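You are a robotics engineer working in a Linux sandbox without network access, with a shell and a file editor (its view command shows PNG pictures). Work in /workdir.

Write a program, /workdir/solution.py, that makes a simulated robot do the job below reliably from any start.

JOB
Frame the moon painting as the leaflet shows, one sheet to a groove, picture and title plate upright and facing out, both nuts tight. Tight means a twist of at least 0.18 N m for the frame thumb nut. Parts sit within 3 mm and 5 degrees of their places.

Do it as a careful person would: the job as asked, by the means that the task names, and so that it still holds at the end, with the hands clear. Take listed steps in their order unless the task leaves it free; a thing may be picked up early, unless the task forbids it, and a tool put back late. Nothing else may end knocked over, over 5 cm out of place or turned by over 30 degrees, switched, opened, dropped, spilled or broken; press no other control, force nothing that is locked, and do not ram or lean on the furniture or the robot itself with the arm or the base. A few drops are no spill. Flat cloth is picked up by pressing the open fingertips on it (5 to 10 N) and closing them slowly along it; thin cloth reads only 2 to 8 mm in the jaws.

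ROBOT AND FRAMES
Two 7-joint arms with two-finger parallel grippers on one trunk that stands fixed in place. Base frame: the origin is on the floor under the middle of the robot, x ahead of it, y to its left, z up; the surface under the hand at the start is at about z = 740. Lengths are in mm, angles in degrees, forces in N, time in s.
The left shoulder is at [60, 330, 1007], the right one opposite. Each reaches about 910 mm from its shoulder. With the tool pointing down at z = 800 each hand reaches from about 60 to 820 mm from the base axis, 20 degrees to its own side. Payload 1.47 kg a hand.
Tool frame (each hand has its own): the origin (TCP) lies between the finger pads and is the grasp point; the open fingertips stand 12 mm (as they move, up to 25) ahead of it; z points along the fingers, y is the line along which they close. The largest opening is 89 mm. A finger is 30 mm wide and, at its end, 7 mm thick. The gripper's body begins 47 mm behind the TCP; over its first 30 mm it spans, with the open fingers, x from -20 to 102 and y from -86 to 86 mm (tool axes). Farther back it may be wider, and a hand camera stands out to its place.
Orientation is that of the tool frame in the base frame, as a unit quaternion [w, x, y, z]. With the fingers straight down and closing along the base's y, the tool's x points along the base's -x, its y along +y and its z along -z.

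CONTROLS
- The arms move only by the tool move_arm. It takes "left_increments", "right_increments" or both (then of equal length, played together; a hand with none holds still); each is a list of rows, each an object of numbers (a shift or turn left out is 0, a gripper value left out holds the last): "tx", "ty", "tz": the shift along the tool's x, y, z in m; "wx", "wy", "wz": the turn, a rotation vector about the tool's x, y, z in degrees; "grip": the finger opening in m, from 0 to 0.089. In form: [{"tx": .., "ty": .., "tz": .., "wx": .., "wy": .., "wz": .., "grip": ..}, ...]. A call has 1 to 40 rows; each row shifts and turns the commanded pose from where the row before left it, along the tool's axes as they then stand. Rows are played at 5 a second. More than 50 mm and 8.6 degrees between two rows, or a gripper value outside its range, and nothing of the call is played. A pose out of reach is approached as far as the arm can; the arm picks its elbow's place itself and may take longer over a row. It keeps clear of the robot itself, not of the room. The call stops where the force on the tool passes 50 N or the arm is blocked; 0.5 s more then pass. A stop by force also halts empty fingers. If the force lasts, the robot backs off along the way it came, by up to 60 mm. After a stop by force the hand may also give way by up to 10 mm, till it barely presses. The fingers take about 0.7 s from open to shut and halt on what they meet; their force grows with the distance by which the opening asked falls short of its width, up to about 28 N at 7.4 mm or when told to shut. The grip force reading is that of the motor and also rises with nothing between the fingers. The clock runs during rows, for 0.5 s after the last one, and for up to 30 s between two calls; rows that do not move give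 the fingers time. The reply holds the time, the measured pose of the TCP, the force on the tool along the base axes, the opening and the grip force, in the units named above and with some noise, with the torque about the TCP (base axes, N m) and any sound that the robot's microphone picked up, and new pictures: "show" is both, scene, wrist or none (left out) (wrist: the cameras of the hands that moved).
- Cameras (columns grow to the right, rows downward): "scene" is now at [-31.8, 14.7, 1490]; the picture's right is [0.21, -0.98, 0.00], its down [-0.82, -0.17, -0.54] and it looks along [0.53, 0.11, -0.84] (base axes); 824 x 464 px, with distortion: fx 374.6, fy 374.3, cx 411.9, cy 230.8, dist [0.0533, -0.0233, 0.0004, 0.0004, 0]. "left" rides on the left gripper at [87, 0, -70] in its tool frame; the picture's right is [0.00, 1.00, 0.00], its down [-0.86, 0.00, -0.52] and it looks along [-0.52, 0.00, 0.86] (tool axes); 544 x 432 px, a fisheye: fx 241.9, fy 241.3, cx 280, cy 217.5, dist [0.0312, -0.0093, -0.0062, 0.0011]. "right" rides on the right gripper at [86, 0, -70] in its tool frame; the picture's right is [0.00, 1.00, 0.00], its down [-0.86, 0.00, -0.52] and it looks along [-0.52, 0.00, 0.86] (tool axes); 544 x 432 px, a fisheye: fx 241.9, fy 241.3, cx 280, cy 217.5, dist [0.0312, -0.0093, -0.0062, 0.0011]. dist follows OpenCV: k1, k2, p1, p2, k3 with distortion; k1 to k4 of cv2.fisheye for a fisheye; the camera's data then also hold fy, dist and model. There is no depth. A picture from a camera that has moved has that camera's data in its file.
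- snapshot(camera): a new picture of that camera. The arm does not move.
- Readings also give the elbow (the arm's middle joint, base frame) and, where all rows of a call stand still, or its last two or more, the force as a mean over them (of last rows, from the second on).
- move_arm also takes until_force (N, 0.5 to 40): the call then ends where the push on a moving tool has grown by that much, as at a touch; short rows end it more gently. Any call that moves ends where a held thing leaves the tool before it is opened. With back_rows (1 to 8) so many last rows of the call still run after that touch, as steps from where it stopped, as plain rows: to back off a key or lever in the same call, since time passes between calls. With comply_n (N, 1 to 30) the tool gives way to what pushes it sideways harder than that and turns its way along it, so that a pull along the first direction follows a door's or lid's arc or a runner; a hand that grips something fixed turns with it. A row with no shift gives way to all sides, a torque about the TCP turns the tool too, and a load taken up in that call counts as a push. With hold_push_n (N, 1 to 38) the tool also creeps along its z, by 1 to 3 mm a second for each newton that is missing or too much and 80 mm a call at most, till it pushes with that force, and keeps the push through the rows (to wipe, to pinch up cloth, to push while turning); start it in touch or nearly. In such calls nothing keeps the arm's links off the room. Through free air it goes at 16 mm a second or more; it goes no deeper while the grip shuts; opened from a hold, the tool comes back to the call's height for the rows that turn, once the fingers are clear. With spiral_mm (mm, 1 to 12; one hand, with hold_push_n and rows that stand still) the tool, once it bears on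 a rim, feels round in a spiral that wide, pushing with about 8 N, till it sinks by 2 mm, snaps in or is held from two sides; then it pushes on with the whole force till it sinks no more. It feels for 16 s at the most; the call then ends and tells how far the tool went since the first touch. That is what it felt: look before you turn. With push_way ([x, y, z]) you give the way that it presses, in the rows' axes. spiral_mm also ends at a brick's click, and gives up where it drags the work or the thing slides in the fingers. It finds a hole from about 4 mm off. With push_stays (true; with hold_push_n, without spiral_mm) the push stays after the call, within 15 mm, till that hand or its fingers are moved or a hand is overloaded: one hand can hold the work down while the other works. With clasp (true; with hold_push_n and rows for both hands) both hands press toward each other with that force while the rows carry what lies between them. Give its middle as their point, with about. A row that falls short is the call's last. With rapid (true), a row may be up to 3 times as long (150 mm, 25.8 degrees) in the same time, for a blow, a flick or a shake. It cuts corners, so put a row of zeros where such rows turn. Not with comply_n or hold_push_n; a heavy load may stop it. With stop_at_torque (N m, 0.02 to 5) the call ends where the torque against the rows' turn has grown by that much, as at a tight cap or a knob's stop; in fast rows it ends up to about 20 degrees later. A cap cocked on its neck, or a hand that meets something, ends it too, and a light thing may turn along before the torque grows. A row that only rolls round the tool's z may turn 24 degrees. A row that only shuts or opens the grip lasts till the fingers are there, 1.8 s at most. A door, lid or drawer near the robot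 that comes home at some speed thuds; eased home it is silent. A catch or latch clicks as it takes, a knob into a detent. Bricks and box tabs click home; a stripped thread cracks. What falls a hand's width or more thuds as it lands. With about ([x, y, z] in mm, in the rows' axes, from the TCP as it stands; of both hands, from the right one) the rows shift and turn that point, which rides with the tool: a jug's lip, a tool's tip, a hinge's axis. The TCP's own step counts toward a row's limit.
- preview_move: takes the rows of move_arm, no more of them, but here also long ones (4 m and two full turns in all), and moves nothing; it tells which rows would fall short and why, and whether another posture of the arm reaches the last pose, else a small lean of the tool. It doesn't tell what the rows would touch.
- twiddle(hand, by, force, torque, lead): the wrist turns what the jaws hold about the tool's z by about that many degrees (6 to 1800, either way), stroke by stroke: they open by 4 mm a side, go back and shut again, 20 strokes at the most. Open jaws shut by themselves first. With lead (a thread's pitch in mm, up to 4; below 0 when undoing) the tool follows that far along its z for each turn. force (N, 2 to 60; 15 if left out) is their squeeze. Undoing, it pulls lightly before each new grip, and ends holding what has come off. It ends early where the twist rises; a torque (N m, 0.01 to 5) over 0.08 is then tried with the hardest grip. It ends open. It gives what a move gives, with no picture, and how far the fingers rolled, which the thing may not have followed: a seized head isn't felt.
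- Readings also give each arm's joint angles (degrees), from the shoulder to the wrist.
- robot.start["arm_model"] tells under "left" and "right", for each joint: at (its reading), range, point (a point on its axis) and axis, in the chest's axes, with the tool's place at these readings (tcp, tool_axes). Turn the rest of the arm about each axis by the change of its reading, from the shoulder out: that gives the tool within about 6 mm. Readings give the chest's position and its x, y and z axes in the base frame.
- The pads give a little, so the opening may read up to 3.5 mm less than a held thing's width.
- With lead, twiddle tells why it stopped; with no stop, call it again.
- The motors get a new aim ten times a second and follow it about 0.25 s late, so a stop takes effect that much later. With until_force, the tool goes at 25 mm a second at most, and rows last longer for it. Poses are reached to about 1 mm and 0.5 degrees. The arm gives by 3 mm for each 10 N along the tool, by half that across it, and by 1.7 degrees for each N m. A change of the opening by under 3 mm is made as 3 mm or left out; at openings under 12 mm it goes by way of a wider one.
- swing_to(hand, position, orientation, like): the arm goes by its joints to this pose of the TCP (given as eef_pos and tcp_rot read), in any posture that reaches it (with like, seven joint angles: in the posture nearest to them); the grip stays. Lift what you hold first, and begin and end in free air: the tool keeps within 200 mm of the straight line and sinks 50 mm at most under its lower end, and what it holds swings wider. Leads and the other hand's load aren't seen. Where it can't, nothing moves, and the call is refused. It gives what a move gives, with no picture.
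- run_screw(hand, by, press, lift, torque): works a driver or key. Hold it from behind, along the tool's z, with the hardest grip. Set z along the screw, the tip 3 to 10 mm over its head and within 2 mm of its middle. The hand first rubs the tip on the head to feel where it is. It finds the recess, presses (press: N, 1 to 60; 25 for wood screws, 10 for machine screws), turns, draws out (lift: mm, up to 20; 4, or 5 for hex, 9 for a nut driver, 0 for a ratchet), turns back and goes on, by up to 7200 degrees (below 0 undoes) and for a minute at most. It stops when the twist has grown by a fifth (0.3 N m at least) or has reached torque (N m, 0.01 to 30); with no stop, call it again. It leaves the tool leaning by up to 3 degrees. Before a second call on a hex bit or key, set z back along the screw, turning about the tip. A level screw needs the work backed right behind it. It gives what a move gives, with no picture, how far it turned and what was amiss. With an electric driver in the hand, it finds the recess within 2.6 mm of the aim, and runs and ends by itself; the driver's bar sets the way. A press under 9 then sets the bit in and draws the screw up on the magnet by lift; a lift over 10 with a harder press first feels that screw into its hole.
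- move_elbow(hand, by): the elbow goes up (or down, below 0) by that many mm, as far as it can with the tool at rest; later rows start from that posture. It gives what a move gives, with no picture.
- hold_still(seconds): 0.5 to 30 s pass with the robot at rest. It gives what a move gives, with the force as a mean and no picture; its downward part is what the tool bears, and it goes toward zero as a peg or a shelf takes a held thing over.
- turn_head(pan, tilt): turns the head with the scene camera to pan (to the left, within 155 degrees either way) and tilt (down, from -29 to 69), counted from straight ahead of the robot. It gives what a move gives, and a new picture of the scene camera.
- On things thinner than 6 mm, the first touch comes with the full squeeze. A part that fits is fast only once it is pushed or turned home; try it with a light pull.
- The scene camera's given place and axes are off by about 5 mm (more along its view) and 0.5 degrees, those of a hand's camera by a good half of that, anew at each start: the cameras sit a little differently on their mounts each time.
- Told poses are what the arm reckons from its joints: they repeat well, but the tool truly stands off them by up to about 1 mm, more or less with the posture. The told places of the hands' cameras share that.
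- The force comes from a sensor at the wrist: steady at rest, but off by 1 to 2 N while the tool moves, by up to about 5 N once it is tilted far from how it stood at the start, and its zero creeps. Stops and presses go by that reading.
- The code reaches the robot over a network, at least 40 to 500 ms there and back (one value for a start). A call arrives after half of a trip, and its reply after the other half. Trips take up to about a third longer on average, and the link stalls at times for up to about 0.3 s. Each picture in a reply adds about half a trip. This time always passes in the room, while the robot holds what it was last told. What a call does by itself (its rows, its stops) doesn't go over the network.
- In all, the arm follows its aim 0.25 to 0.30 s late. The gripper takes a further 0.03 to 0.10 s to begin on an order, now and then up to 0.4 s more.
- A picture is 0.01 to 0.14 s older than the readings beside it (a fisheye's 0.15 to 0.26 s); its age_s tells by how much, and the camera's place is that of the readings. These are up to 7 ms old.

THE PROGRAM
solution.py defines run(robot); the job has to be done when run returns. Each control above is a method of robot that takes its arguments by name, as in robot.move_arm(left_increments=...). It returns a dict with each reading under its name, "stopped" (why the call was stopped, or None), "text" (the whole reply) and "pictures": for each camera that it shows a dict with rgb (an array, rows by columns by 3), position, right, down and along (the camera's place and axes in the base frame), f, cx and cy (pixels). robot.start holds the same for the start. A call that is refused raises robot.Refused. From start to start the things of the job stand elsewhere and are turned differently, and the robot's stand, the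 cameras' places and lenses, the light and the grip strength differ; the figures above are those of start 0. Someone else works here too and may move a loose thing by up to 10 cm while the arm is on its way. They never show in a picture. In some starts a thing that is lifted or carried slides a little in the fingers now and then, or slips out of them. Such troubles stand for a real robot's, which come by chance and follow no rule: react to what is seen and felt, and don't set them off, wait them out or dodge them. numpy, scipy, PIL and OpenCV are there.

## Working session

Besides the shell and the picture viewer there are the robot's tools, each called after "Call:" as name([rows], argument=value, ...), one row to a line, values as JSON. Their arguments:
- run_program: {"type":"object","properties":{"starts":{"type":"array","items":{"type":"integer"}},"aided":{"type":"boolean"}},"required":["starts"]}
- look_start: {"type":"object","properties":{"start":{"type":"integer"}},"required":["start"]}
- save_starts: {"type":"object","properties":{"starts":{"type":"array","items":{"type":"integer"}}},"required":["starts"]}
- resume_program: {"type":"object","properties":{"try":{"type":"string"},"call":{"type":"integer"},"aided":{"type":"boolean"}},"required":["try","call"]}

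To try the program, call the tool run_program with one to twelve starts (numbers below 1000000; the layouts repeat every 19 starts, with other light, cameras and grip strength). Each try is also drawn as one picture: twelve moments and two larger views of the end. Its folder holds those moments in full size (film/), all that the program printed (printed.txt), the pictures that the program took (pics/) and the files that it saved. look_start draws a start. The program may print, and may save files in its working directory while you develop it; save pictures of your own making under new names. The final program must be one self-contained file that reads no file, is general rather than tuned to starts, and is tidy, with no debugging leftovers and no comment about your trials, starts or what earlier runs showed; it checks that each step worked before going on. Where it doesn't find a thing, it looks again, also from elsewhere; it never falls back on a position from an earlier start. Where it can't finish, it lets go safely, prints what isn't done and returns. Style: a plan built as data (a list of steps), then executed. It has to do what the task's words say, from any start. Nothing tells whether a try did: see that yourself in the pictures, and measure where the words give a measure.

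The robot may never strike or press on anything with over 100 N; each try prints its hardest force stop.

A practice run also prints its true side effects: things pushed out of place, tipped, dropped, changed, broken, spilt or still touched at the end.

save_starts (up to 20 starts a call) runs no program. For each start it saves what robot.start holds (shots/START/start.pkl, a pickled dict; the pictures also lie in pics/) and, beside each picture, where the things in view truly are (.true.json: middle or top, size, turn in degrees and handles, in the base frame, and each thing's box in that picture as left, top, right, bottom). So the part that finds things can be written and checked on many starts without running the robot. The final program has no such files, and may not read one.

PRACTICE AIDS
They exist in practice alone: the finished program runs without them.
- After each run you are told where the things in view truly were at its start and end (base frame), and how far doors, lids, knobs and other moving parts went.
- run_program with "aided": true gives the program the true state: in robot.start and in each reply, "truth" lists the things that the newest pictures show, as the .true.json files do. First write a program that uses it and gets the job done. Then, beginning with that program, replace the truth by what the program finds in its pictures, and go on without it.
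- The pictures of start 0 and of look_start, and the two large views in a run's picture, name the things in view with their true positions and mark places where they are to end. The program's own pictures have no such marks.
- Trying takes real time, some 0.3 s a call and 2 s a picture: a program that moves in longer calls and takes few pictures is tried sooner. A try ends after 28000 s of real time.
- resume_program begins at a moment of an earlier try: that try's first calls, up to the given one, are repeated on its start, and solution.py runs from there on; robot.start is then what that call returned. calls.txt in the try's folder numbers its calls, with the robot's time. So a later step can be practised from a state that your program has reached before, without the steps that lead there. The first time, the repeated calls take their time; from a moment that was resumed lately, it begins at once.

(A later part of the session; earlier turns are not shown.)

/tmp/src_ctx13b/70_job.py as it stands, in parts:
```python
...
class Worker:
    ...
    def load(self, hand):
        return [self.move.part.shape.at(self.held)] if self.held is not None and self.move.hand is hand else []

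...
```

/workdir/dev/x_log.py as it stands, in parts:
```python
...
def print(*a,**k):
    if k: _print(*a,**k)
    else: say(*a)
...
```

View /tmp/ends2.png

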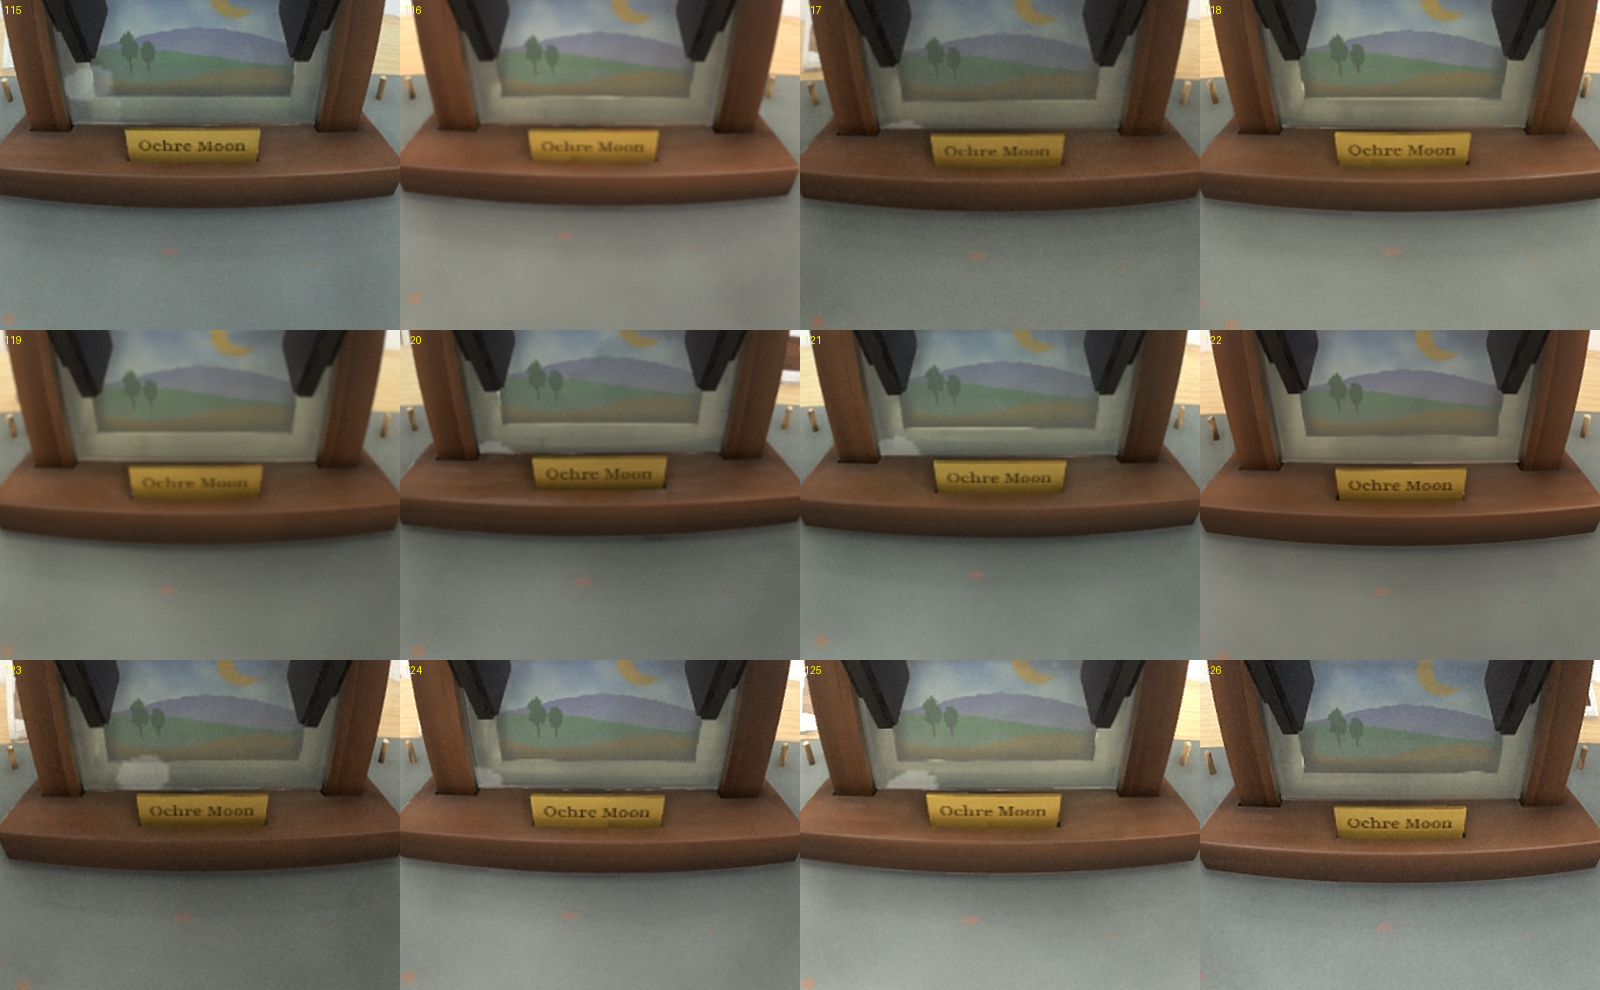

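```bash
cd /workdir && sed -n 2105,2330p solution.py; grep -i -m6 twiddle runs/044_start119/calls.txt; head -3 runs/044_start119/calls.txt
```

```text
        self.odds *= 1 - 0.8 * np.exp(-across ** 4 - along ** 4)
        self.odds *= 1 + 0.7 * np.tanh(bearing / 50) * np.tanh(along / 1.5) * np.exp(-(across / 2) ** 2)


class Insert:
    """A step: lower a part onto its seat on the foot.

    hover is the height over the seat at which it is lined up. aside is how far behind that the hand has to be
    for its camera to see the frame past the part.
    """

    def __init__(self, title, name, seat, hover, turns=(0,), aside=0.0):
        self.title, self.name, self.seat = title, name, seat
        self.hover, self.turns, self.aside = hover, turns, aside

    def is_done(self, scene):
        return scene.fitted(self.seat) is not None

    def attempt(self, worker):
        scene, parts = worker.scene, worker.scene.free(self.name)
        if not parts:
            raise Trouble(f'no {self.name} is to be seen')
        in_the_way = [part for part in parts if offset(part.pose, scene.foot @ self.seat) < 30]
        parts = in_the_way or parts
        for part in parts:
            if not part.sure:
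                worker.inspect(part)
        shape, goals = parts[0].shape, np.array([scene.foot @ self.seat @ turn(Z, yaw) for yaw in self.turns])
        ready = [part for part in parts if part.ready]
        move = worker.choose(ready, FITTING[shape], goals, self.hover, release=24 * (shape is SHEET))
        if move is None:
            worker.set_right(parts[0])
            return
        seat = inverse(scene.foot) @ move.goal
        worker.take(move)
        worker.carry(raised(scene.foot @ shift(self.aside) @ seat, self.hover + 16))
        try:
            self.fit(worker, seat)
        except Slipped:
            if self.height(worker, seat) > self.hover - 8:
                raise
            worker.part_with()      # it was on its way in, and may have dropped onto its seat
            worker.withdraw(move.hand)
        else:
            worker.let_go()
        move.part.seat = seat
        scene.move_foot(scene.foot)
        worker.confirm(move.part, move.hand)

    def fit(self, worker, seat):
        """Try for the seat, each time where the tries before leave it likeliest."""
        hand, shape, odds = worker.move.hand, worker.move.part.shape, Odds()
        for _ in range(12):
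            self.line_up(worker, seat)
            free, aim = hand.wrench, odds.aim()
            if self.lower(worker, shift(*aim) @ seat):
                return
            reached = self.off_seat(worker, seat)[:2]
            odds.rule_out(aim, reached, self.bearing_point(worker, free) if shape is SHEET else 0)
        hand.move(raised(hand.aim, self.hover - self.height(worker, seat)), 8)
        raise Trouble(f'the {self.name} does not go in')

    def line_up(self, worker, seat):
        """Bring the held part over its seat, by pictures that show both."""
        scene, hand = worker.scene, worker.move.hand
        if self.height(worker, seat) < self.hover - 3:
            hand.move(raised(hand.aim, self.hover - self.height(worker, seat)), 8)
        for tried in range(4):
            wanted = raised(scene.foot @ shift(self.aside) @ seat, self.hover) @ inverse(worker.held)
            if tried and distance(hand.aim, wanted) < 2.5 and angle(hand.aim, wanted) < 1:
                break
            if hand.settle(wanted, until_force=4):      # it has slid down in the fingers
                sag = max(self.height(worker, seat) - self.hover + 8, 0)
                worker.held = inverse(hand.pose) @ raised(hand.pose @ worker.held, -sag)
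                hand.move(raised(hand.aim, 10))
            view = hand.look()
            if not scene.track_foot([view], [box.at(hand.pose) for box in worker.load(hand)], search=True):
                raise Trouble('the frame is not where it was')
            worker.sight_held(view)
        if self.aside:
            hand.settle(raised(scene.foot @ seat, self.hover) @ inverse(worker.held))

    def off_seat(self, worker, seat):
        """Where the held part is from its seat, in the foot's axes."""
        return (inverse(worker.scene.foot) @ worker.move.hand.pose @ worker.held - seat)[:3, 3]

    def height(self, worker, seat):
        return self.off_seat(worker, seat)[2]

    def lower(self, worker, seat):
        """Lower the held part to where it can be let go. False if it is stopped before that."""
        hand, shape = worker.move.hand, worker.move.part.shape
        goal, force = worker.scene.foot @ seat @ inverse(worker.held), 3.5
        release, slack = 0.0, {RAIL: 4.0, NUT: 3.0}.get(shape, 2.5)
        if shape is SHEET:
            tips = min(box.at(inverse(worker.held)).skin(50)[:, 2].min() for box in finger_boxes(14))
            release = SHEET.high[2] - tips + 6      # the fingers stay clear of the other sheets
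        for _ in range(4):
            heights = np.arange(release - 2.5 * (shape is not SHEET), self.height(worker, seat), 3)[::-1]
            hand.follow([raised(goal, height) for height in heights], until_force=force)
            height = self.height(worker, seat)
            if height - release < slack:
                return True
            bottom = seat[2, 3] + height + shape.low[2]
            if shape in RUBS and height < 8:
                return self.find_pocket(worker, seat)
            if shape is PLATE or shape is SHEET and bottom > SIDE_TOP - 8:
                break
            if bottom > ROD_TOP - 14:
                hand.press(8)
                if shape is not NUT and self.height(worker, seat) > height - 1.5:
                    hand.press(6, spiral_mm=2.5)
                if shape is NUT or self.height(worker, seat) < slack:
                    return self.height(worker, seat) < slack
                goal = shift(*0.6 * (hand.pose @ worker.held - goal @ worker.held)[:2, 3]) @ goal
            elif force == 10:
                break
            force = 10
        return False

    def find_pocket(self, worker, seat):
        """Rub a side or the plate over the foot until it has sunk in. True if it has."""
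        path, yaw = RUBS[worker.move.part.shape]
        for slide in np.diff(path, axis=0):
            worker.rub(4.5, worker.scene.foot[:3, :2] @ slide, yaw)
            if self.height(worker, seat) < 3.5:
                worker.move.hand.press(5)
                break
        return self.height(worker, seat) < 2.5

    def bearing_point(self, worker, free):
        """Where along the frame the held part bears on it. free is the wrench without any touch."""
        hand, foot = worker.move.hand, worker.scene.foot
        for _ in range(5):
            hand.follow([raised(hand.aim, -0.7)] * 2)
            if (push := hand.wrench - free)[2] > 1.6:
                return 1000 * push[3:] @ foot[:3, 0] / push[2] + (inverse(foot) @ hand.pose)[1, 3]
        return 0.0


class Tighten:
    """A step: screw down the nut that sits on a rod."""

    def __init__(self, title, seat):
        self.title, self.seat = title, seat

    def is_done(self, scene):
        return scene.fitted(self.seat).tight

    def attempt(self, worker):
        nut = worker.scene.fitted(self.seat)
        hand = self.surround(worker, nut)
        for _ in range(5):
            if stopped := hand.call('twiddle', hand=hand.name, by=1300, force=15, torque=0.25, lead=1.0):
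                break
        nut.seat = raised(nut.seat, self.seat[2, 3] - nut.seat[2, 3])
        worker.scene.move_foot(worker.scene.foot)
        nut.tight = 'rose to the torque' in stopped
        hand.grip(44)
        hand.move(raised(hand.aim, 35))
        worker.confirm(nut, hand)

    def surround(self, worker, nut):
        """Bring the open fingers of the better placed hand round the nut. Gives that hand."""
        poses = np.array([levelled(nut.pose) @ pointing_down(0, 0, 20.5, yaw) for yaw in range(0, 360, 15)])
        costs = np.array([hand.effort(raised(poses, 35)) + np.abs(hand.roll(poses)) / 90 for hand in worker.hands])
        number, yaw = np.unravel_index(costs.argmin(), costs.shape)
        hand, goal = worker.hands[number], poses[yaw]
        if not worker.travel(hand, raised(goal, 35)):
            raise Trouble('the nut is out of reach')
        hand.grip(44)
        hand.settle(raised(goal, 20))
        view = hand.look()
        worker.scene.track_foot([view])
        T, fit = locate(NUT.edges, nut.pose, [view], [], (2, 2, 2, 0.1, 0.1, 1))
        goal[:2, 3] = (at_height(T, nut.pose[2, 3], view.eye) if fit.support > 0.5 else nut.pose)[:2, 3]
        hand.follow([raised(goal, height) for height in range(18, -1, -3)], until_force=5)
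        return hand


# ---------------------------------------------------------------- the plan

NUT_SEATS = [shift(FRAME_X, y, RAIL_TOP + 7) for y in (ROD_Y, -ROD_Y)]

PLAN = [
    Insert('left side', 'side', level(FRAME_X, POCKET_Y, FLOOR + 56, -90), hover=145),
    Insert('right side', 'side', level(FRAME_X, -POCKET_Y, FLOOR + 56, 90), hover=145),
    *[Insert(name, name, shift(FRAME_X + x, 0, FOOT_TOP + 52.5), hover=115)
      for name, x in zip(('backing board', 'painting', 'mount', 'pane'), GROOVES)],
    Insert('top rail', 'rail', shift(FRAME_X, 0, SIDE_TOP + 7), hover=35, turns=(0, 180), aside=55),
    Insert('left nut', 'nut', raised(NUT_SEATS[0], THREAD), hover=16, turns=range(0, 360, 15)),
    Tighten('left nut tight', NUT_SEATS[0]),
    Insert('right nut', 'nut', raised(NUT_SEATS[1], THREAD), hover=16, turns=range(0, 360, 15)),
    Tighten('right nut tight', NUT_SEATS[1]),
    Insert('title plate', 'plate', shift(SLOT_X, 0, FLOOR + 11), hover=16),
]


def execute(plan, worker):
    """Work at the first step that is not done, until none is left. After a trouble, recover first."""
    attempts, upset = dict.fromkeys(plan, 0), False
    while step := next((step for step in plan if not step.is_done(worker.scene)), None):
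        attempts[step] += 1
        if attempts[step] > 30:
            raise Trouble(f'the step "{step.title}" keeps failing')
        try:
            if upset:
                worker.recover()
            else:
                step.attempt(worker)
            upset = False
        except Trouble as trouble:
            print(f'{step.title}: {trouble}; looking again.')
            worker.take_note(trouble)
            upset = True


def run(robot):
    worker = Worker(robot)
    try:
        worker.survey()
        execute(PLAN, worker)
    except Trouble as trouble:
        left = itertools.dropwhile(lambda step: worker.scene and step.is_done(worker.scene), PLAN)
        print(f'Stopped: {trouble}. Not done: {", ".join(step.title for step in left)}.')
    worker.finish()
565 1178.6 s twiddle
566 1239.3 s twiddle
567 1281.5 s twiddle
636 1444.5 s twiddle
637 1505.2 s twiddle
638 1539.3 s twiddle
1 0.1 s preview_move
2 4.7 s move_arm
3 4.7 s preview_move
```

View /workdir/runs/044_start119/film.png

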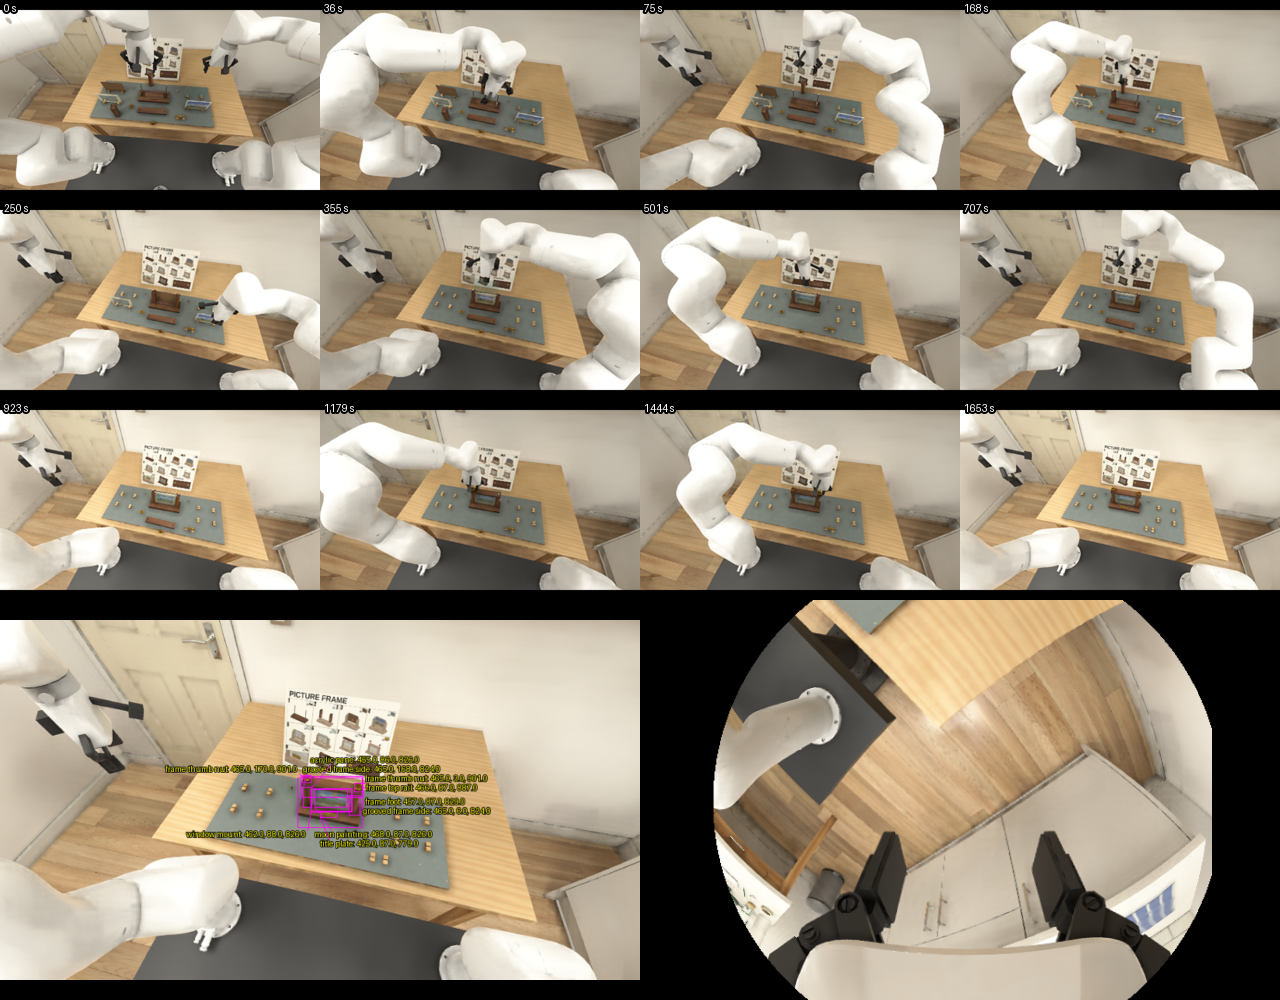

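```bash
cd /workdir && grep -n "def track_foot" -A48 solution.py; grep -n "^def locate" -A75 solution.py; ls runs/044_start119/pics/*.png | wc -l; cat dev/dv.py | head -70
```

```text
1596:    def track_foot(self, views, hiding=(), search=False):
1597-        """Correct the foot's pose by the views. True if they show it.
1598-
1599-        hiding are boxes round what a hand puts in the way. With search it is also looked for farther off.
1600-        """
1601-        fitted = [part for part in self.parts if part.seat is not None]
1602-        edges = sum((RAIL.edges.at(part.seat) for part in fitted if part.shape is RAIL), FRAME_EDGES)
1603-        start = levelled(self.foot, self.board[2, 3])
1604-
1605-        def fit_from(T, *stages):
1606-            for reaches in stages:
1607-                blockers = [part.shape.at(raised(T @ part.seat, -1.5)) for part in fitted] + list(hiding)
1608-                T, fit = locate(edges, T, views, blockers, (3, 3, 0.5, 0.1, 0.1, 2), reaches)
1609-            return fit.support - 5 / max(fit.count, 1), T
1610-
1611-        def better(known, others, margin):
1612-            best = max(others, key=lambda entry: entry[0])
1613-            return best if best[0] > known[0] + margin else known
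1614-
1615-        support, T = fit_from(start, (5, 3, 2, 2))
1616-        if support < 0.82:
1617-            pivot = pose(None, views[0].tool[:3, 3])
1618-            turned = [fit_from(pivot @ turn(Z, yaw) @ inverse(pivot) @ T, (5, 3, 2, 2)) for yaw in (2, -2, 4, -4)]
1619-            support, T = better((support, T), turned, 0.03)
1620-        if support < 0.83:      # its long edges fit as well if it has been pushed along them
1621-            slid = [fit_from(T @ shift(y=way * by), (7, 4, 2, 2)) for by in (6, 13, 20, 28) for way in (1, -1)]
1622-            support, T = better((support, T), slid, 0.1)
1623-        if support < 0.55 and search:
1624-            places = grid(np.arange(-100, 101, 10), np.arange(-100, 101, 10), [0], np.arange(-30, 31, 10))
1625-            poses = start @ [level(*where) for where in places.reshape(-1, 4)]
1626-            rough = Search(views, walnut, self.board, hiding).climb(FOOT, poses, vec(5, 5, 0, 0, 0, 3), 8)[1]
1627-            support, T = better((support, T), [fit_from(rough, (12, 8, 5, 3), (5, 3, 2, 2))], 0)
1628-        if seen := support > 0.43:
1629-            self.move_foot(T)
1630-        return seen
1631-
1632-    def check_sides(self, views):
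1633-        """Strike off a side that has left its seat, and with it the sheets that it held."""
1634-        fitted = [part for part in self.parts if part.seat is not None]
1635-        for side in [part for part in fitted if part.shape is SIDE]:
1636-            near = nearest_views(views, side.pose, 6)
1637-            if locate(SIDE.edges, side.pose, near, self.blockers(side), (2, 2, 2, 1, 1, 1))[1].support < 0.45:
1638-                for part in fitted:
1639-                    if part is side or part.shape is SHEET and part.seat is not None:
1640-                        self.lose(part)
1641-
1642-    def shows_seated(self, part, views):
1643-        """Whether the views show a fitted part on its seat; a sheet, that it is not in the next groove."""
1644-        self.track_foot(views, search=len(views) > 1)
710:def locate(edges, T, views, blockers, spread, reaches=(8, 5, 3, 2, 2), pivot=None):
711-    """The pose near T that lays the edges on those of the views, and the fit.
712-
713-    spread tells how far it may be off: shifts and turns in the pivot's frame, else in the room's axes.
714-    """
715-    pivot = pose(None, T[:3, 3]) if pivot is None else pivot
716-    rest, slips = inverse(pivot) @ T, len(views) > 1
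717-
718-    def in_view(number):
719-        seen = inverse(views[number].camera) @ pivot
720-        return lambda x: seen @ nudge(x[:6] + (np.r_[x[6 + 3 * number:9 + 3 * number], 0, 0, 0] if slips else 0)) @ rest
721-
722-    terms = [Term(view, edges, in_view(number), blockers) for number, view in enumerate(views)]
723-    fit = Fit(terms, [*spread] + [0.5] * 3 * len(views) * slips, reaches)
724-    return pivot @ nudge(fit.x[:6]) @ rest, fit
725-
726-
727-def at_height(T, z, eye):
728-    """The pose slid along the line of sight to a height. One view tells a small thing's distance poorly."""
729-    return pose(T[:3, :3], eye + (T[:3, 3] - eye) * (z - eye[2]) / (T[2, 3] - eye[2]))
730-
731-
732-def slid_from(before, T, eye):
733-    """The pose on the line of sight to T that is as high as before, or else right under that."""
734-    T = at_height(T, before[2, 3], eye)
735-    now, then = (np.hypot(*(P[:2, 3] - eye[:2])) for P in (T, before))
736-    return T if abs(then - now) < 2.8 else pose(T[:3, :3], eye + (T[:3, 3] - eye) * (then - 0.7) / now)
737-
738-
739-def nearest_views(views, T, count):
740-    views = [view for view in views if view.shows(T[None, :3, 3])[0]]
741-    return sorted(views, key=lambda view: distance(view.camera, T))[:count]
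742-
743-
744-def squared(T, up):
745-    """The turn next to that of T in which its axis number up is plumb."""
746-    way = T[:3, up] * np.sign(T[2, up])
747-    return turn(unit(np.cross(way, Z)), np.degrees(np.arccos(min(way[2], 1.0)))) @ pose(T[:3, :3])
748-
749-
750-def laid_flat(shape, T, board):
751-    """The pose next to T in which the shape lies on a face: on the frame, the board or the table beside it."""
752-    up = 2 if shape is RAIL else int(np.abs(T[2, :3]).argmax())
753-    on_board = (np.abs(BOARD.at(board).local(T[:3, 3]))[:2] < BOARD.high[:2]).all()
754-    ground = RAIL_TOP if T[2, 3] > board[2, 3] + RAIL_TOP else 0 if on_board else BOARD.low[2]
755-    return shift(T[0, 3], T[1, 3], board[2, 3] + ground + shape.half[up]) @ squared(T, up)
756-
757-
758-def straightened(shape, T):
759-    """The pose of a leaning thing once it is set straight on its lower edge."""
760-    up = int(np.abs(T[2, :3]).argmax())
761-    return shift(*T[:3, 3] + shape.half[up] * (Z - np.sign(T[2, up]) * T[:3, up])) @ squared(T, up)
762-
763-
764-def pin_down(shape, rough, views, blockers, board):
765-    """The exact pose of a loose part and its support. It lies flat unless the views speak against that."""
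766-    def fitted(start):
767-        T, fit = locate(shape.edges, start, views, blockers, (4, 4, 4, 8, 8, 8), (6, 4, 3, 2, 2))
768-        return T, fit.support * (BOARD.at(board).gap(shape.edges.at(T).points).min() > -2)
769-
770-    if shape is NUT:
771-        head = shift(*place(rough, 2.5 * Z))
772-        flats, starts = ([head @ turn(Z, yaw) @ turn(Y, leaning) @ shift(z=-2.5) for leaning in leanings
773-                          for yaw in range(0, 360, 40 if leaning % 180 else 360)]
774-                         for leanings in ((0, 180, 90), range(25, 180, 26)))
775-    else:
776-        flats, steps = [rough], np.random.default_rng(0).normal(0, (3, 3, 4, 6, 6, 12), (30, 6))
777-        starts = [rough @ turn(Z, 90 * (n % 3 == 1)) @ nudge(step * (n > 1)) for n, step in enumerate(steps)]
778-    fits = [locate(shape.edges, laid_flat(shape, T, board), views, blockers, (4, 4, 0.5, 0.2, 0.2, 8)) for T in flats]
779-    best, fit = max(fits, key=lambda entry: entry[1].support)
780-    support, to_beat = fit.support, fit.support + 0.08
781-    for start in starts:
782-        if to_beat > 0.88:
783-            break
784-        T, merit = fitted(start)
785-        if merit > to_beat:
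159
import sys,glob,json,pickle,os
src=''.join(open(f).read() for f in sorted(glob.glob(os.environ.get('SRC','/workdir/src')+'/*.py')))
exec(compile(src,'src','exec'))
_View=View
class View(_View):
    def __init__(s,picture,mount=None,opening=None,tool=None):
        if mount is not None and tool is None: tool=camera_pose(picture)@inverse(mount.told)
        _View.__init__(s,picture,mount,opening,tool);s.opening=opening
np.set_printoptions(precision=2,suppress=True,linewidth=170)
def loadpic(png):
    d=json.load(open(png.replace('.png','.json')));d['rgb']=cv2.imread(png)[:,:,::-1].copy();return d
def qpose(r,h):
    q=r[h+'_tcp_rot'];return pose(Rotation.from_quat([q[1],q[2],q[3],q[0]]).as_matrix(),r[h+'_eef_pos'])
def tile(ims,cols):
    H=max(i.shape[0] for i in ims);W=max(i.shape[1] for i in ims)
    rows=(len(ims)+cols-1)//cols
    M=np.zeros((rows*H,cols*W,3),np.uint8)
    for k,i in enumerate(ims):
        if i.ndim==2: i=np.dstack([i]*3)
        M[k//cols*H:k//cols*H+i.shape[0],k%cols*W:k%cols*W+i.shape[1]]=i
    return M
def draw(view,terms=(),x=None,sc=2,crop=None,pts=None):
    im=cv2.resize(view.rgb[:,:,::-1],None,fx=sc,fy=sc,interpolation=cv2.INTER_CUBIC)
    for t in terms:
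        if t.view is not view: continue
        px=view.pixels(place(t.where(x),t.points));m=t.misses(x)
        for p,mm,s in zip(px,m,t.strength):
            c=(0,255,0) if abs(mm)<0.9 and s>0.3 else (0,0,255)
            cv2.circle(im,tuple(int(round(a)) for a in (p+0.5)*sc-0.5),1 if sc>1.5 else 0,c,-1)
    if pts is not None:
        for p in view.project(pts): cv2.circle(im,tuple(int(round(a)) for a in (p+0.5)*sc-0.5),1 if sc>1.5 else 0,(255,0,255),-1)
    if crop: im=im[int(crop[1]*sc):int(crop[3]*sc),int(crop[0]*sc):int(crop[2]*sc)]
    return im
def ortho(view,T,ur,vr,sc=10,gr=5,gamma=0.7):
    U,V=np.meshgrid(np.arange(ur[0],ur[1],1/sc),np.arange(vr[0],vr[1],1/sc))
    m=view.project(place(T,np.stack([U,V,0*U],-1))).astype(np.float32)
    im=cv2.remap(view.rgb,m[...,0],m[...,1],cv2.INTER_CUBIC)[:,:,::-1].copy()
    im=(255*(im/255.)**gamma).astype(np.uint8)
    if gr:
        for a in np.arange(np.ceil(ur[0]/gr)*gr,ur[1],gr):
            for b in np.arange(np.ceil(vr[0]/gr)*gr,vr[1],gr):
                cv2.circle(im,(int(round((a-ur[0])*sc)),int(round((b-vr[0])*sc))),1,(0,255,0),-1)
            cv2.putText(im,'%d'%a,(int((a-ur[0])*sc)-6,10),0,0.35,(0,255,255),1)
        for b in np.arange(np.ceil(vr[0]/gr)*gr,vr[1],gr): cv2.putText(im,'%d'%b,(0,int((b-vr[0])*sc)+4),0,0.35,(0,255,255),1)
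    return im
def load_survey(d):
    S=pickle.load(open(d+'/survey.pkl','rb'))
    Ms={}
    for h,T in S['mounts'].items():
        m=Mount.__new__(Mount);m.told=T;m.error=np.eye(4);Ms[h]=m
    V=[View(p,Ms.get(h),o) for h,p,o in S['views']]
    return V,Ms,S['truth']
def tpose(t,dy=90): return level(*t['centre'],t['yaw']+dy)
def named(tr,n): return [t for t in tr if t['name']==n]
def P4(a): return level(a[0],a[1],a[2],a[3])
def edge_offsets(terms,x,minn=20,tol=1.8):
    import collections
    acc=collections.defaultdict(list)
    for t in terms:
        m=t.misses(x);T=t.where(x);base=t.view.pixels(place(T,t.points))
        D=np.stack([((t.view.pixels(place(T,t.points+0.1*e))-base)*t.normals).sum(1)/0.1 for e in np.eye(3)],1)
        for p,mm,dd,s in zip(t.points,m,D,t.strength):
            ax=np.abs(dd).argmin() if np.abs(dd).min()<0.02 else None
            i=np.abs(t.edges.rows[:,:3]-p).sum(1).argmin(); ax=np.abs(t.edges.rows[i,3:6]).argmax()
            if s>.5 and abs(mm)<tol: acc[(getattr(t,'tag',''),'xyz'[ax],tuple(float(round(v,2)) for v in np.delete(p,ax)))].append(np.r_[np.delete(dd,ax),-mm])
    for k in sorted(acc):
        a=np.array(acc[k])
        if len(a)<minn: continue
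        w=np.ones(len(a))
        for it in range(5):
```

```bash
cd /workdir && python3 - <<'E'
import glob,json,re,numpy as np
for s in (119,115):
  print('==',s)
  fs=sorted(glob.glob(f'runs/044_start{s}/pics/*.json'),key=lambda f:int(re.search(r'/(\d+)_[a-z]+\.',f).group(1)))
  for f in fs:
    n=int(re.search(r'/(\d+)_[a-z]+\.',f).group(1))
    if 'true' in f or 'scene' in f: continue
    j=json.load(open(f))
    if n>(170 if s==119 else 170) and n<(600 if s==119 else 300): print(f.split('/')[-1],np.round(j['position']).astype(int),np.round(j['along'],2))
E
```

```text
== 119
175_left.json [327 293 996] [ 0.    0.52 -0.85]
178_left.json [387 292 996] [ 0.    0.52 -0.85]
187_left.json [ 462    1 1076] [ 0.    0.52 -0.85]
191_left.json [ 463    1 1026] [-0.    0.52 -0.85]
199_right.json [ 424 -116  996] [-0.   -0.52 -0.86]
202_right.json [ 483 -116  995] [-0.   -0.52 -0.86]
211_right.json [ 456  172 1076] [ 0.   -0.51 -0.86]
215_right.json [ 455  174 1027] [-0.   -0.52 -0.85]
223_left.json [344   4 899] [ 0.    0.52 -0.85]
230_left.json [ 368  278 1092] [ 0.18  0.49 -0.85]
234_left.json [ 622  304 1102] [-0.5   0.14 -0.86]
237_left.json [ 445  294 1062] [-0.04 -0.51 -0.86]
240_left.json [ 413  148 1097] [-0.19 -0.   -0.98]
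243_left.json [ 364  -26 1049] [-0.06  0.77 -0.63]
247_left.json [ 459   34 1102] [ 0.45  0.26 -0.85]
253_right.json [ 365 -100 1091] [ 0.17 -0.49 -0.85]
256_right.json [ 616 -131 1101] [-0.5  -0.13 -0.86]
259_right.json [ 441 -118 1062] [-0.04  0.51 -0.86]
263_right.json [ 412   28 1096] [-0.2   0.   -0.98]
266_right.json [ 365  203 1048] [-0.07 -0.77 -0.63]
269_right.json [ 460  141 1101] [ 0.45 -0.26 -0.85]
277_left.json [308  22 914] [ 0.01  0.36 -0.93]
280_left.json [309  22 866] [ 0.01  0.36 -0.93]
287_left.json [ 521   21 1029] [-0.    0.36 -0.93]
289_left.json [ 523   22 1029] [-0.01  0.37 -0.93]
291_left.json [ 540   14 1029] [ 0.    0.37 -0.93]
294_left.json [310  21 896] [ 0.01  0.37 -0.93]
303_left.json [ 368  278 1091] [ 0.18  0.49 -0.85]
307_left.json [ 621  304 1102] [-0.5   0.14 -0.86]
310_left.json [ 445  294 1061] [-0.04 -0.52 -0.86]
313_left.json [ 414  148 1096] [-0.19  0.   -0.98]
316_left.json [ 365  -26 1047] [-0.06  0.78 -0.62]
319_left.json [ 461   35 1102] [ 0.45  0.26 -0.86]
325_right.json [ 363 -101 1093] [ 0.17 -0.48 -0.86]
328_right.json [ 615 -131 1103] [-0.5  -0.13 -0.86]
331_right.json [ 440 -118 1063] [-0.04  0.51 -0.86]
334_right.json [ 411   28 1098] [-0.19  0.01 -0.98]
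337_right.json [ 364  203 1049] [-0.07 -0.77 -0.63]
340_right.json [ 460  141 1102] [ 0.45 -0.27 -0.85]
348_left.json [308  23 914] [ 0.02  0.36 -0.93]
351_left.json [309  22 866] [ 0.02  0.36 -0.93]
357_left.json [ 522   20 1028] [-0.01  0.36 -0.93]
360_left.json [308  22 895] [ 0.01  0.37 -0.93]
370_left.json [ 368  278 1093] [ 0.18  0.48 -0.86]
373_left.json [ 621  303 1102] [-0.5   0.15 -0.85]
376_left.json [ 444  294 1062] [-0.05 -0.52 -0.86]
379_left.json [ 413  148 1097] [-0.19  0.   -0.98]
382_left.json [ 363  -26 1048] [-0.06  0.78 -0.63]
386_left.json [ 460   34 1101] [ 0.45  0.26 -0.85]
391_right.json [ 363 -100 1092] [ 0.18 -0.49 -0.85]
394_right.json [ 615 -130 1103] [-0.5  -0.13 -0.86]
397_right.json [ 440 -118 1062] [-0.04  0.52 -0.85]
400_right.json [ 411   28 1098] [-0.19  0.01 -0.98]
403_right.json [ 365  203 1049] [-0.07 -0.77 -0.63]
407_right.json [ 460  140 1102] [ 0.45 -0.26 -0.85]
416_left.json [310  22 914] [ 0.01  0.36 -0.93]
419_left.json [310  22 867] [ 0.01  0.36 -0.93]
425_left.json [ 521   20 1029] [ 0.    0.36 -0.93]
428_left.json [310  22 896] [ 0.01  0.36 -0.93]
437_left.json [ 369  277 1093] [ 0.18  0.48 -0.86]
440_left.json [ 621  302 1102] [-0.5   0.14 -0.85]
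444_left.json [ 445  294 1062] [-0.05 -0.51 -0.86]
447_left.json [ 413  148 1097] [-0.19  0.01 -0.98]
450_left.json [ 364  -25 1048] [-0.06  0.78 -0.63]
453_left.json [ 461   34 1101] [ 0.45  0.26 -0.86]
458_right.json [ 364 -102 1090] [ 0.17 -0.49 -0.85]
461_right.json [ 617 -132 1101] [-0.5  -0.13 -0.86]
464_right.json [ 440 -118 1062] [-0.04  0.51 -0.86]
467_right.json [ 413   28 1096] [-0.2   0.   -0.98]
471_right.json [ 365  202 1047] [-0.07 -0.77 -0.63]
474_right.json [ 461  141 1101] [ 0.45 -0.27 -0.85]
481_left.json [310  23 915] [ 0.01  0.36 -0.93]
484_left.json [310  22 866] [ 0.02  0.36 -0.93]
490_left.json [ 520   20 1030] [ 0.    0.36 -0.93]
492_left.json [ 544   16 1030] [-0.01  0.37 -0.93]
496_left.json [310  20 896] [ 0.02  0.38 -0.93]
505_left.json [ 368  278 1092] [ 0.18  0.49 -0.85]
508_left.json [ 621  304 1101] [-0.5   0.14 -0.86]
511_left.json [ 446  294 1062] [-0.05 -0.51 -0.86]
514_left.json [ 413  148 1097] [-0.19  0.   -0.98]
517_left.json [ 364  -26 1048] [-0.06  0.78 -0.63]
520_left.json [ 460   35 1102] [ 0.46  0.25 -0.85]
526_right.json [ 364 -100 1091] [ 0.17 -0.49 -0.85]
529_right.json [ 617 -132 1100] [-0.5  -0.13 -0.86]
532_right.json [ 441 -118 1061] [-0.04  0.51 -0.86]
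535_right.json [ 412   28 1095] [-0.19 -0.   -0.98]
538_right.json [ 366  203 1046] [-0.08 -0.77 -0.63]
541_right.json [ 462  140 1100] [ 0.45 -0.26 -0.85]
549_left.json [309   5 900] [ 0.02  0.52 -0.86]
552_left.json [309   5 849] [ 0.02  0.52 -0.86]
558_left.json [ 520    3 1011] [ 0.    0.51 -0.86]
565_left.json [ 467    4 1027] [-0.    0.5  -0.86]
569_left.json [260 -10 896] [-0.    0.51 -0.86]
576_right.json [255 161 895] [ 0.01 -0.52 -0.86]
582_left.json [346  76 896] [-0.52 -0.01 -0.86]
588_right.json [172  75 896] [ 0.52  0.   -0.86]
596_left.json [450 234 901] [-0.52  0.01 -0.85]
599_left.json [450 233 850] [-0.52  0.01 -0.85]
== 115
172_left.json [445 319 992] [ 0.01  0.51 -0.86]
175_left.json [506 317 992] [ 0.01  0.52 -0.86]
184_left.json [ 571   26 1072] [ 0.02  0.52 -0.86]
189_left.json [ 573   26 1023] [ 0.01  0.52 -0.86]
197_right.json [ 532 -125 1020] [-0.01 -0.19 -0.98]
200_right.json [ 592 -126 1019] [-0.01 -0.19 -0.98]
209_right.json [ 569  165 1099] [-0.01 -0.19 -0.98]
214_right.json [ 568  167 1056] [-0.   -0.19 -0.98]
222_left.json [453  28 896] [ 0.01  0.52 -0.85]
225_left.json [452  29 845] [ 0.02  0.52 -0.86]
232_left.json [ 630   25 1008] [ 0.01  0.52 -0.86]
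234_left.json [ 648   23 1008] [ 0.01  0.52 -0.86]
237_left.json [451  30 875] [ 0.02  0.51 -0.86]
247_left.json [ 487  302 1089] [ 0.19  0.48 -0.85]
250_left.json [ 738  323 1099] [-0.49  0.15 -0.86]
253_left.json [ 563  315 1060] [-0.06 -0.51 -0.86]
256_left.json [ 529  172 1094] [-0.2   0.   -0.98]
260_left.json [ 476    1 1046] [-0.05  0.78 -0.63]
263_left.json [ 574   58 1100] [ 0.45  0.25 -0.86]
269_right.json [ 474  -75 1090] [ 0.17 -0.49 -0.86]
272_right.json [ 726 -110 1099] [-0.5  -0.12 -0.86]
276_right.json [ 551  -95 1060] [-0.04  0.52 -0.86]
279_right.json [ 524   52 1095] [-0.19  0.01 -0.98]
282_right.json [ 460  205 1046] [-0.09 -0.78 -0.62]
285_right.json [ 500  106 1099] [ 0.44 -0.27 -0.85]
293_left.json [451  29 898] [ 0.02  0.52 -0.85]
296_left.json [452  28 847] [ 0.02  0.52 -0.85]
```

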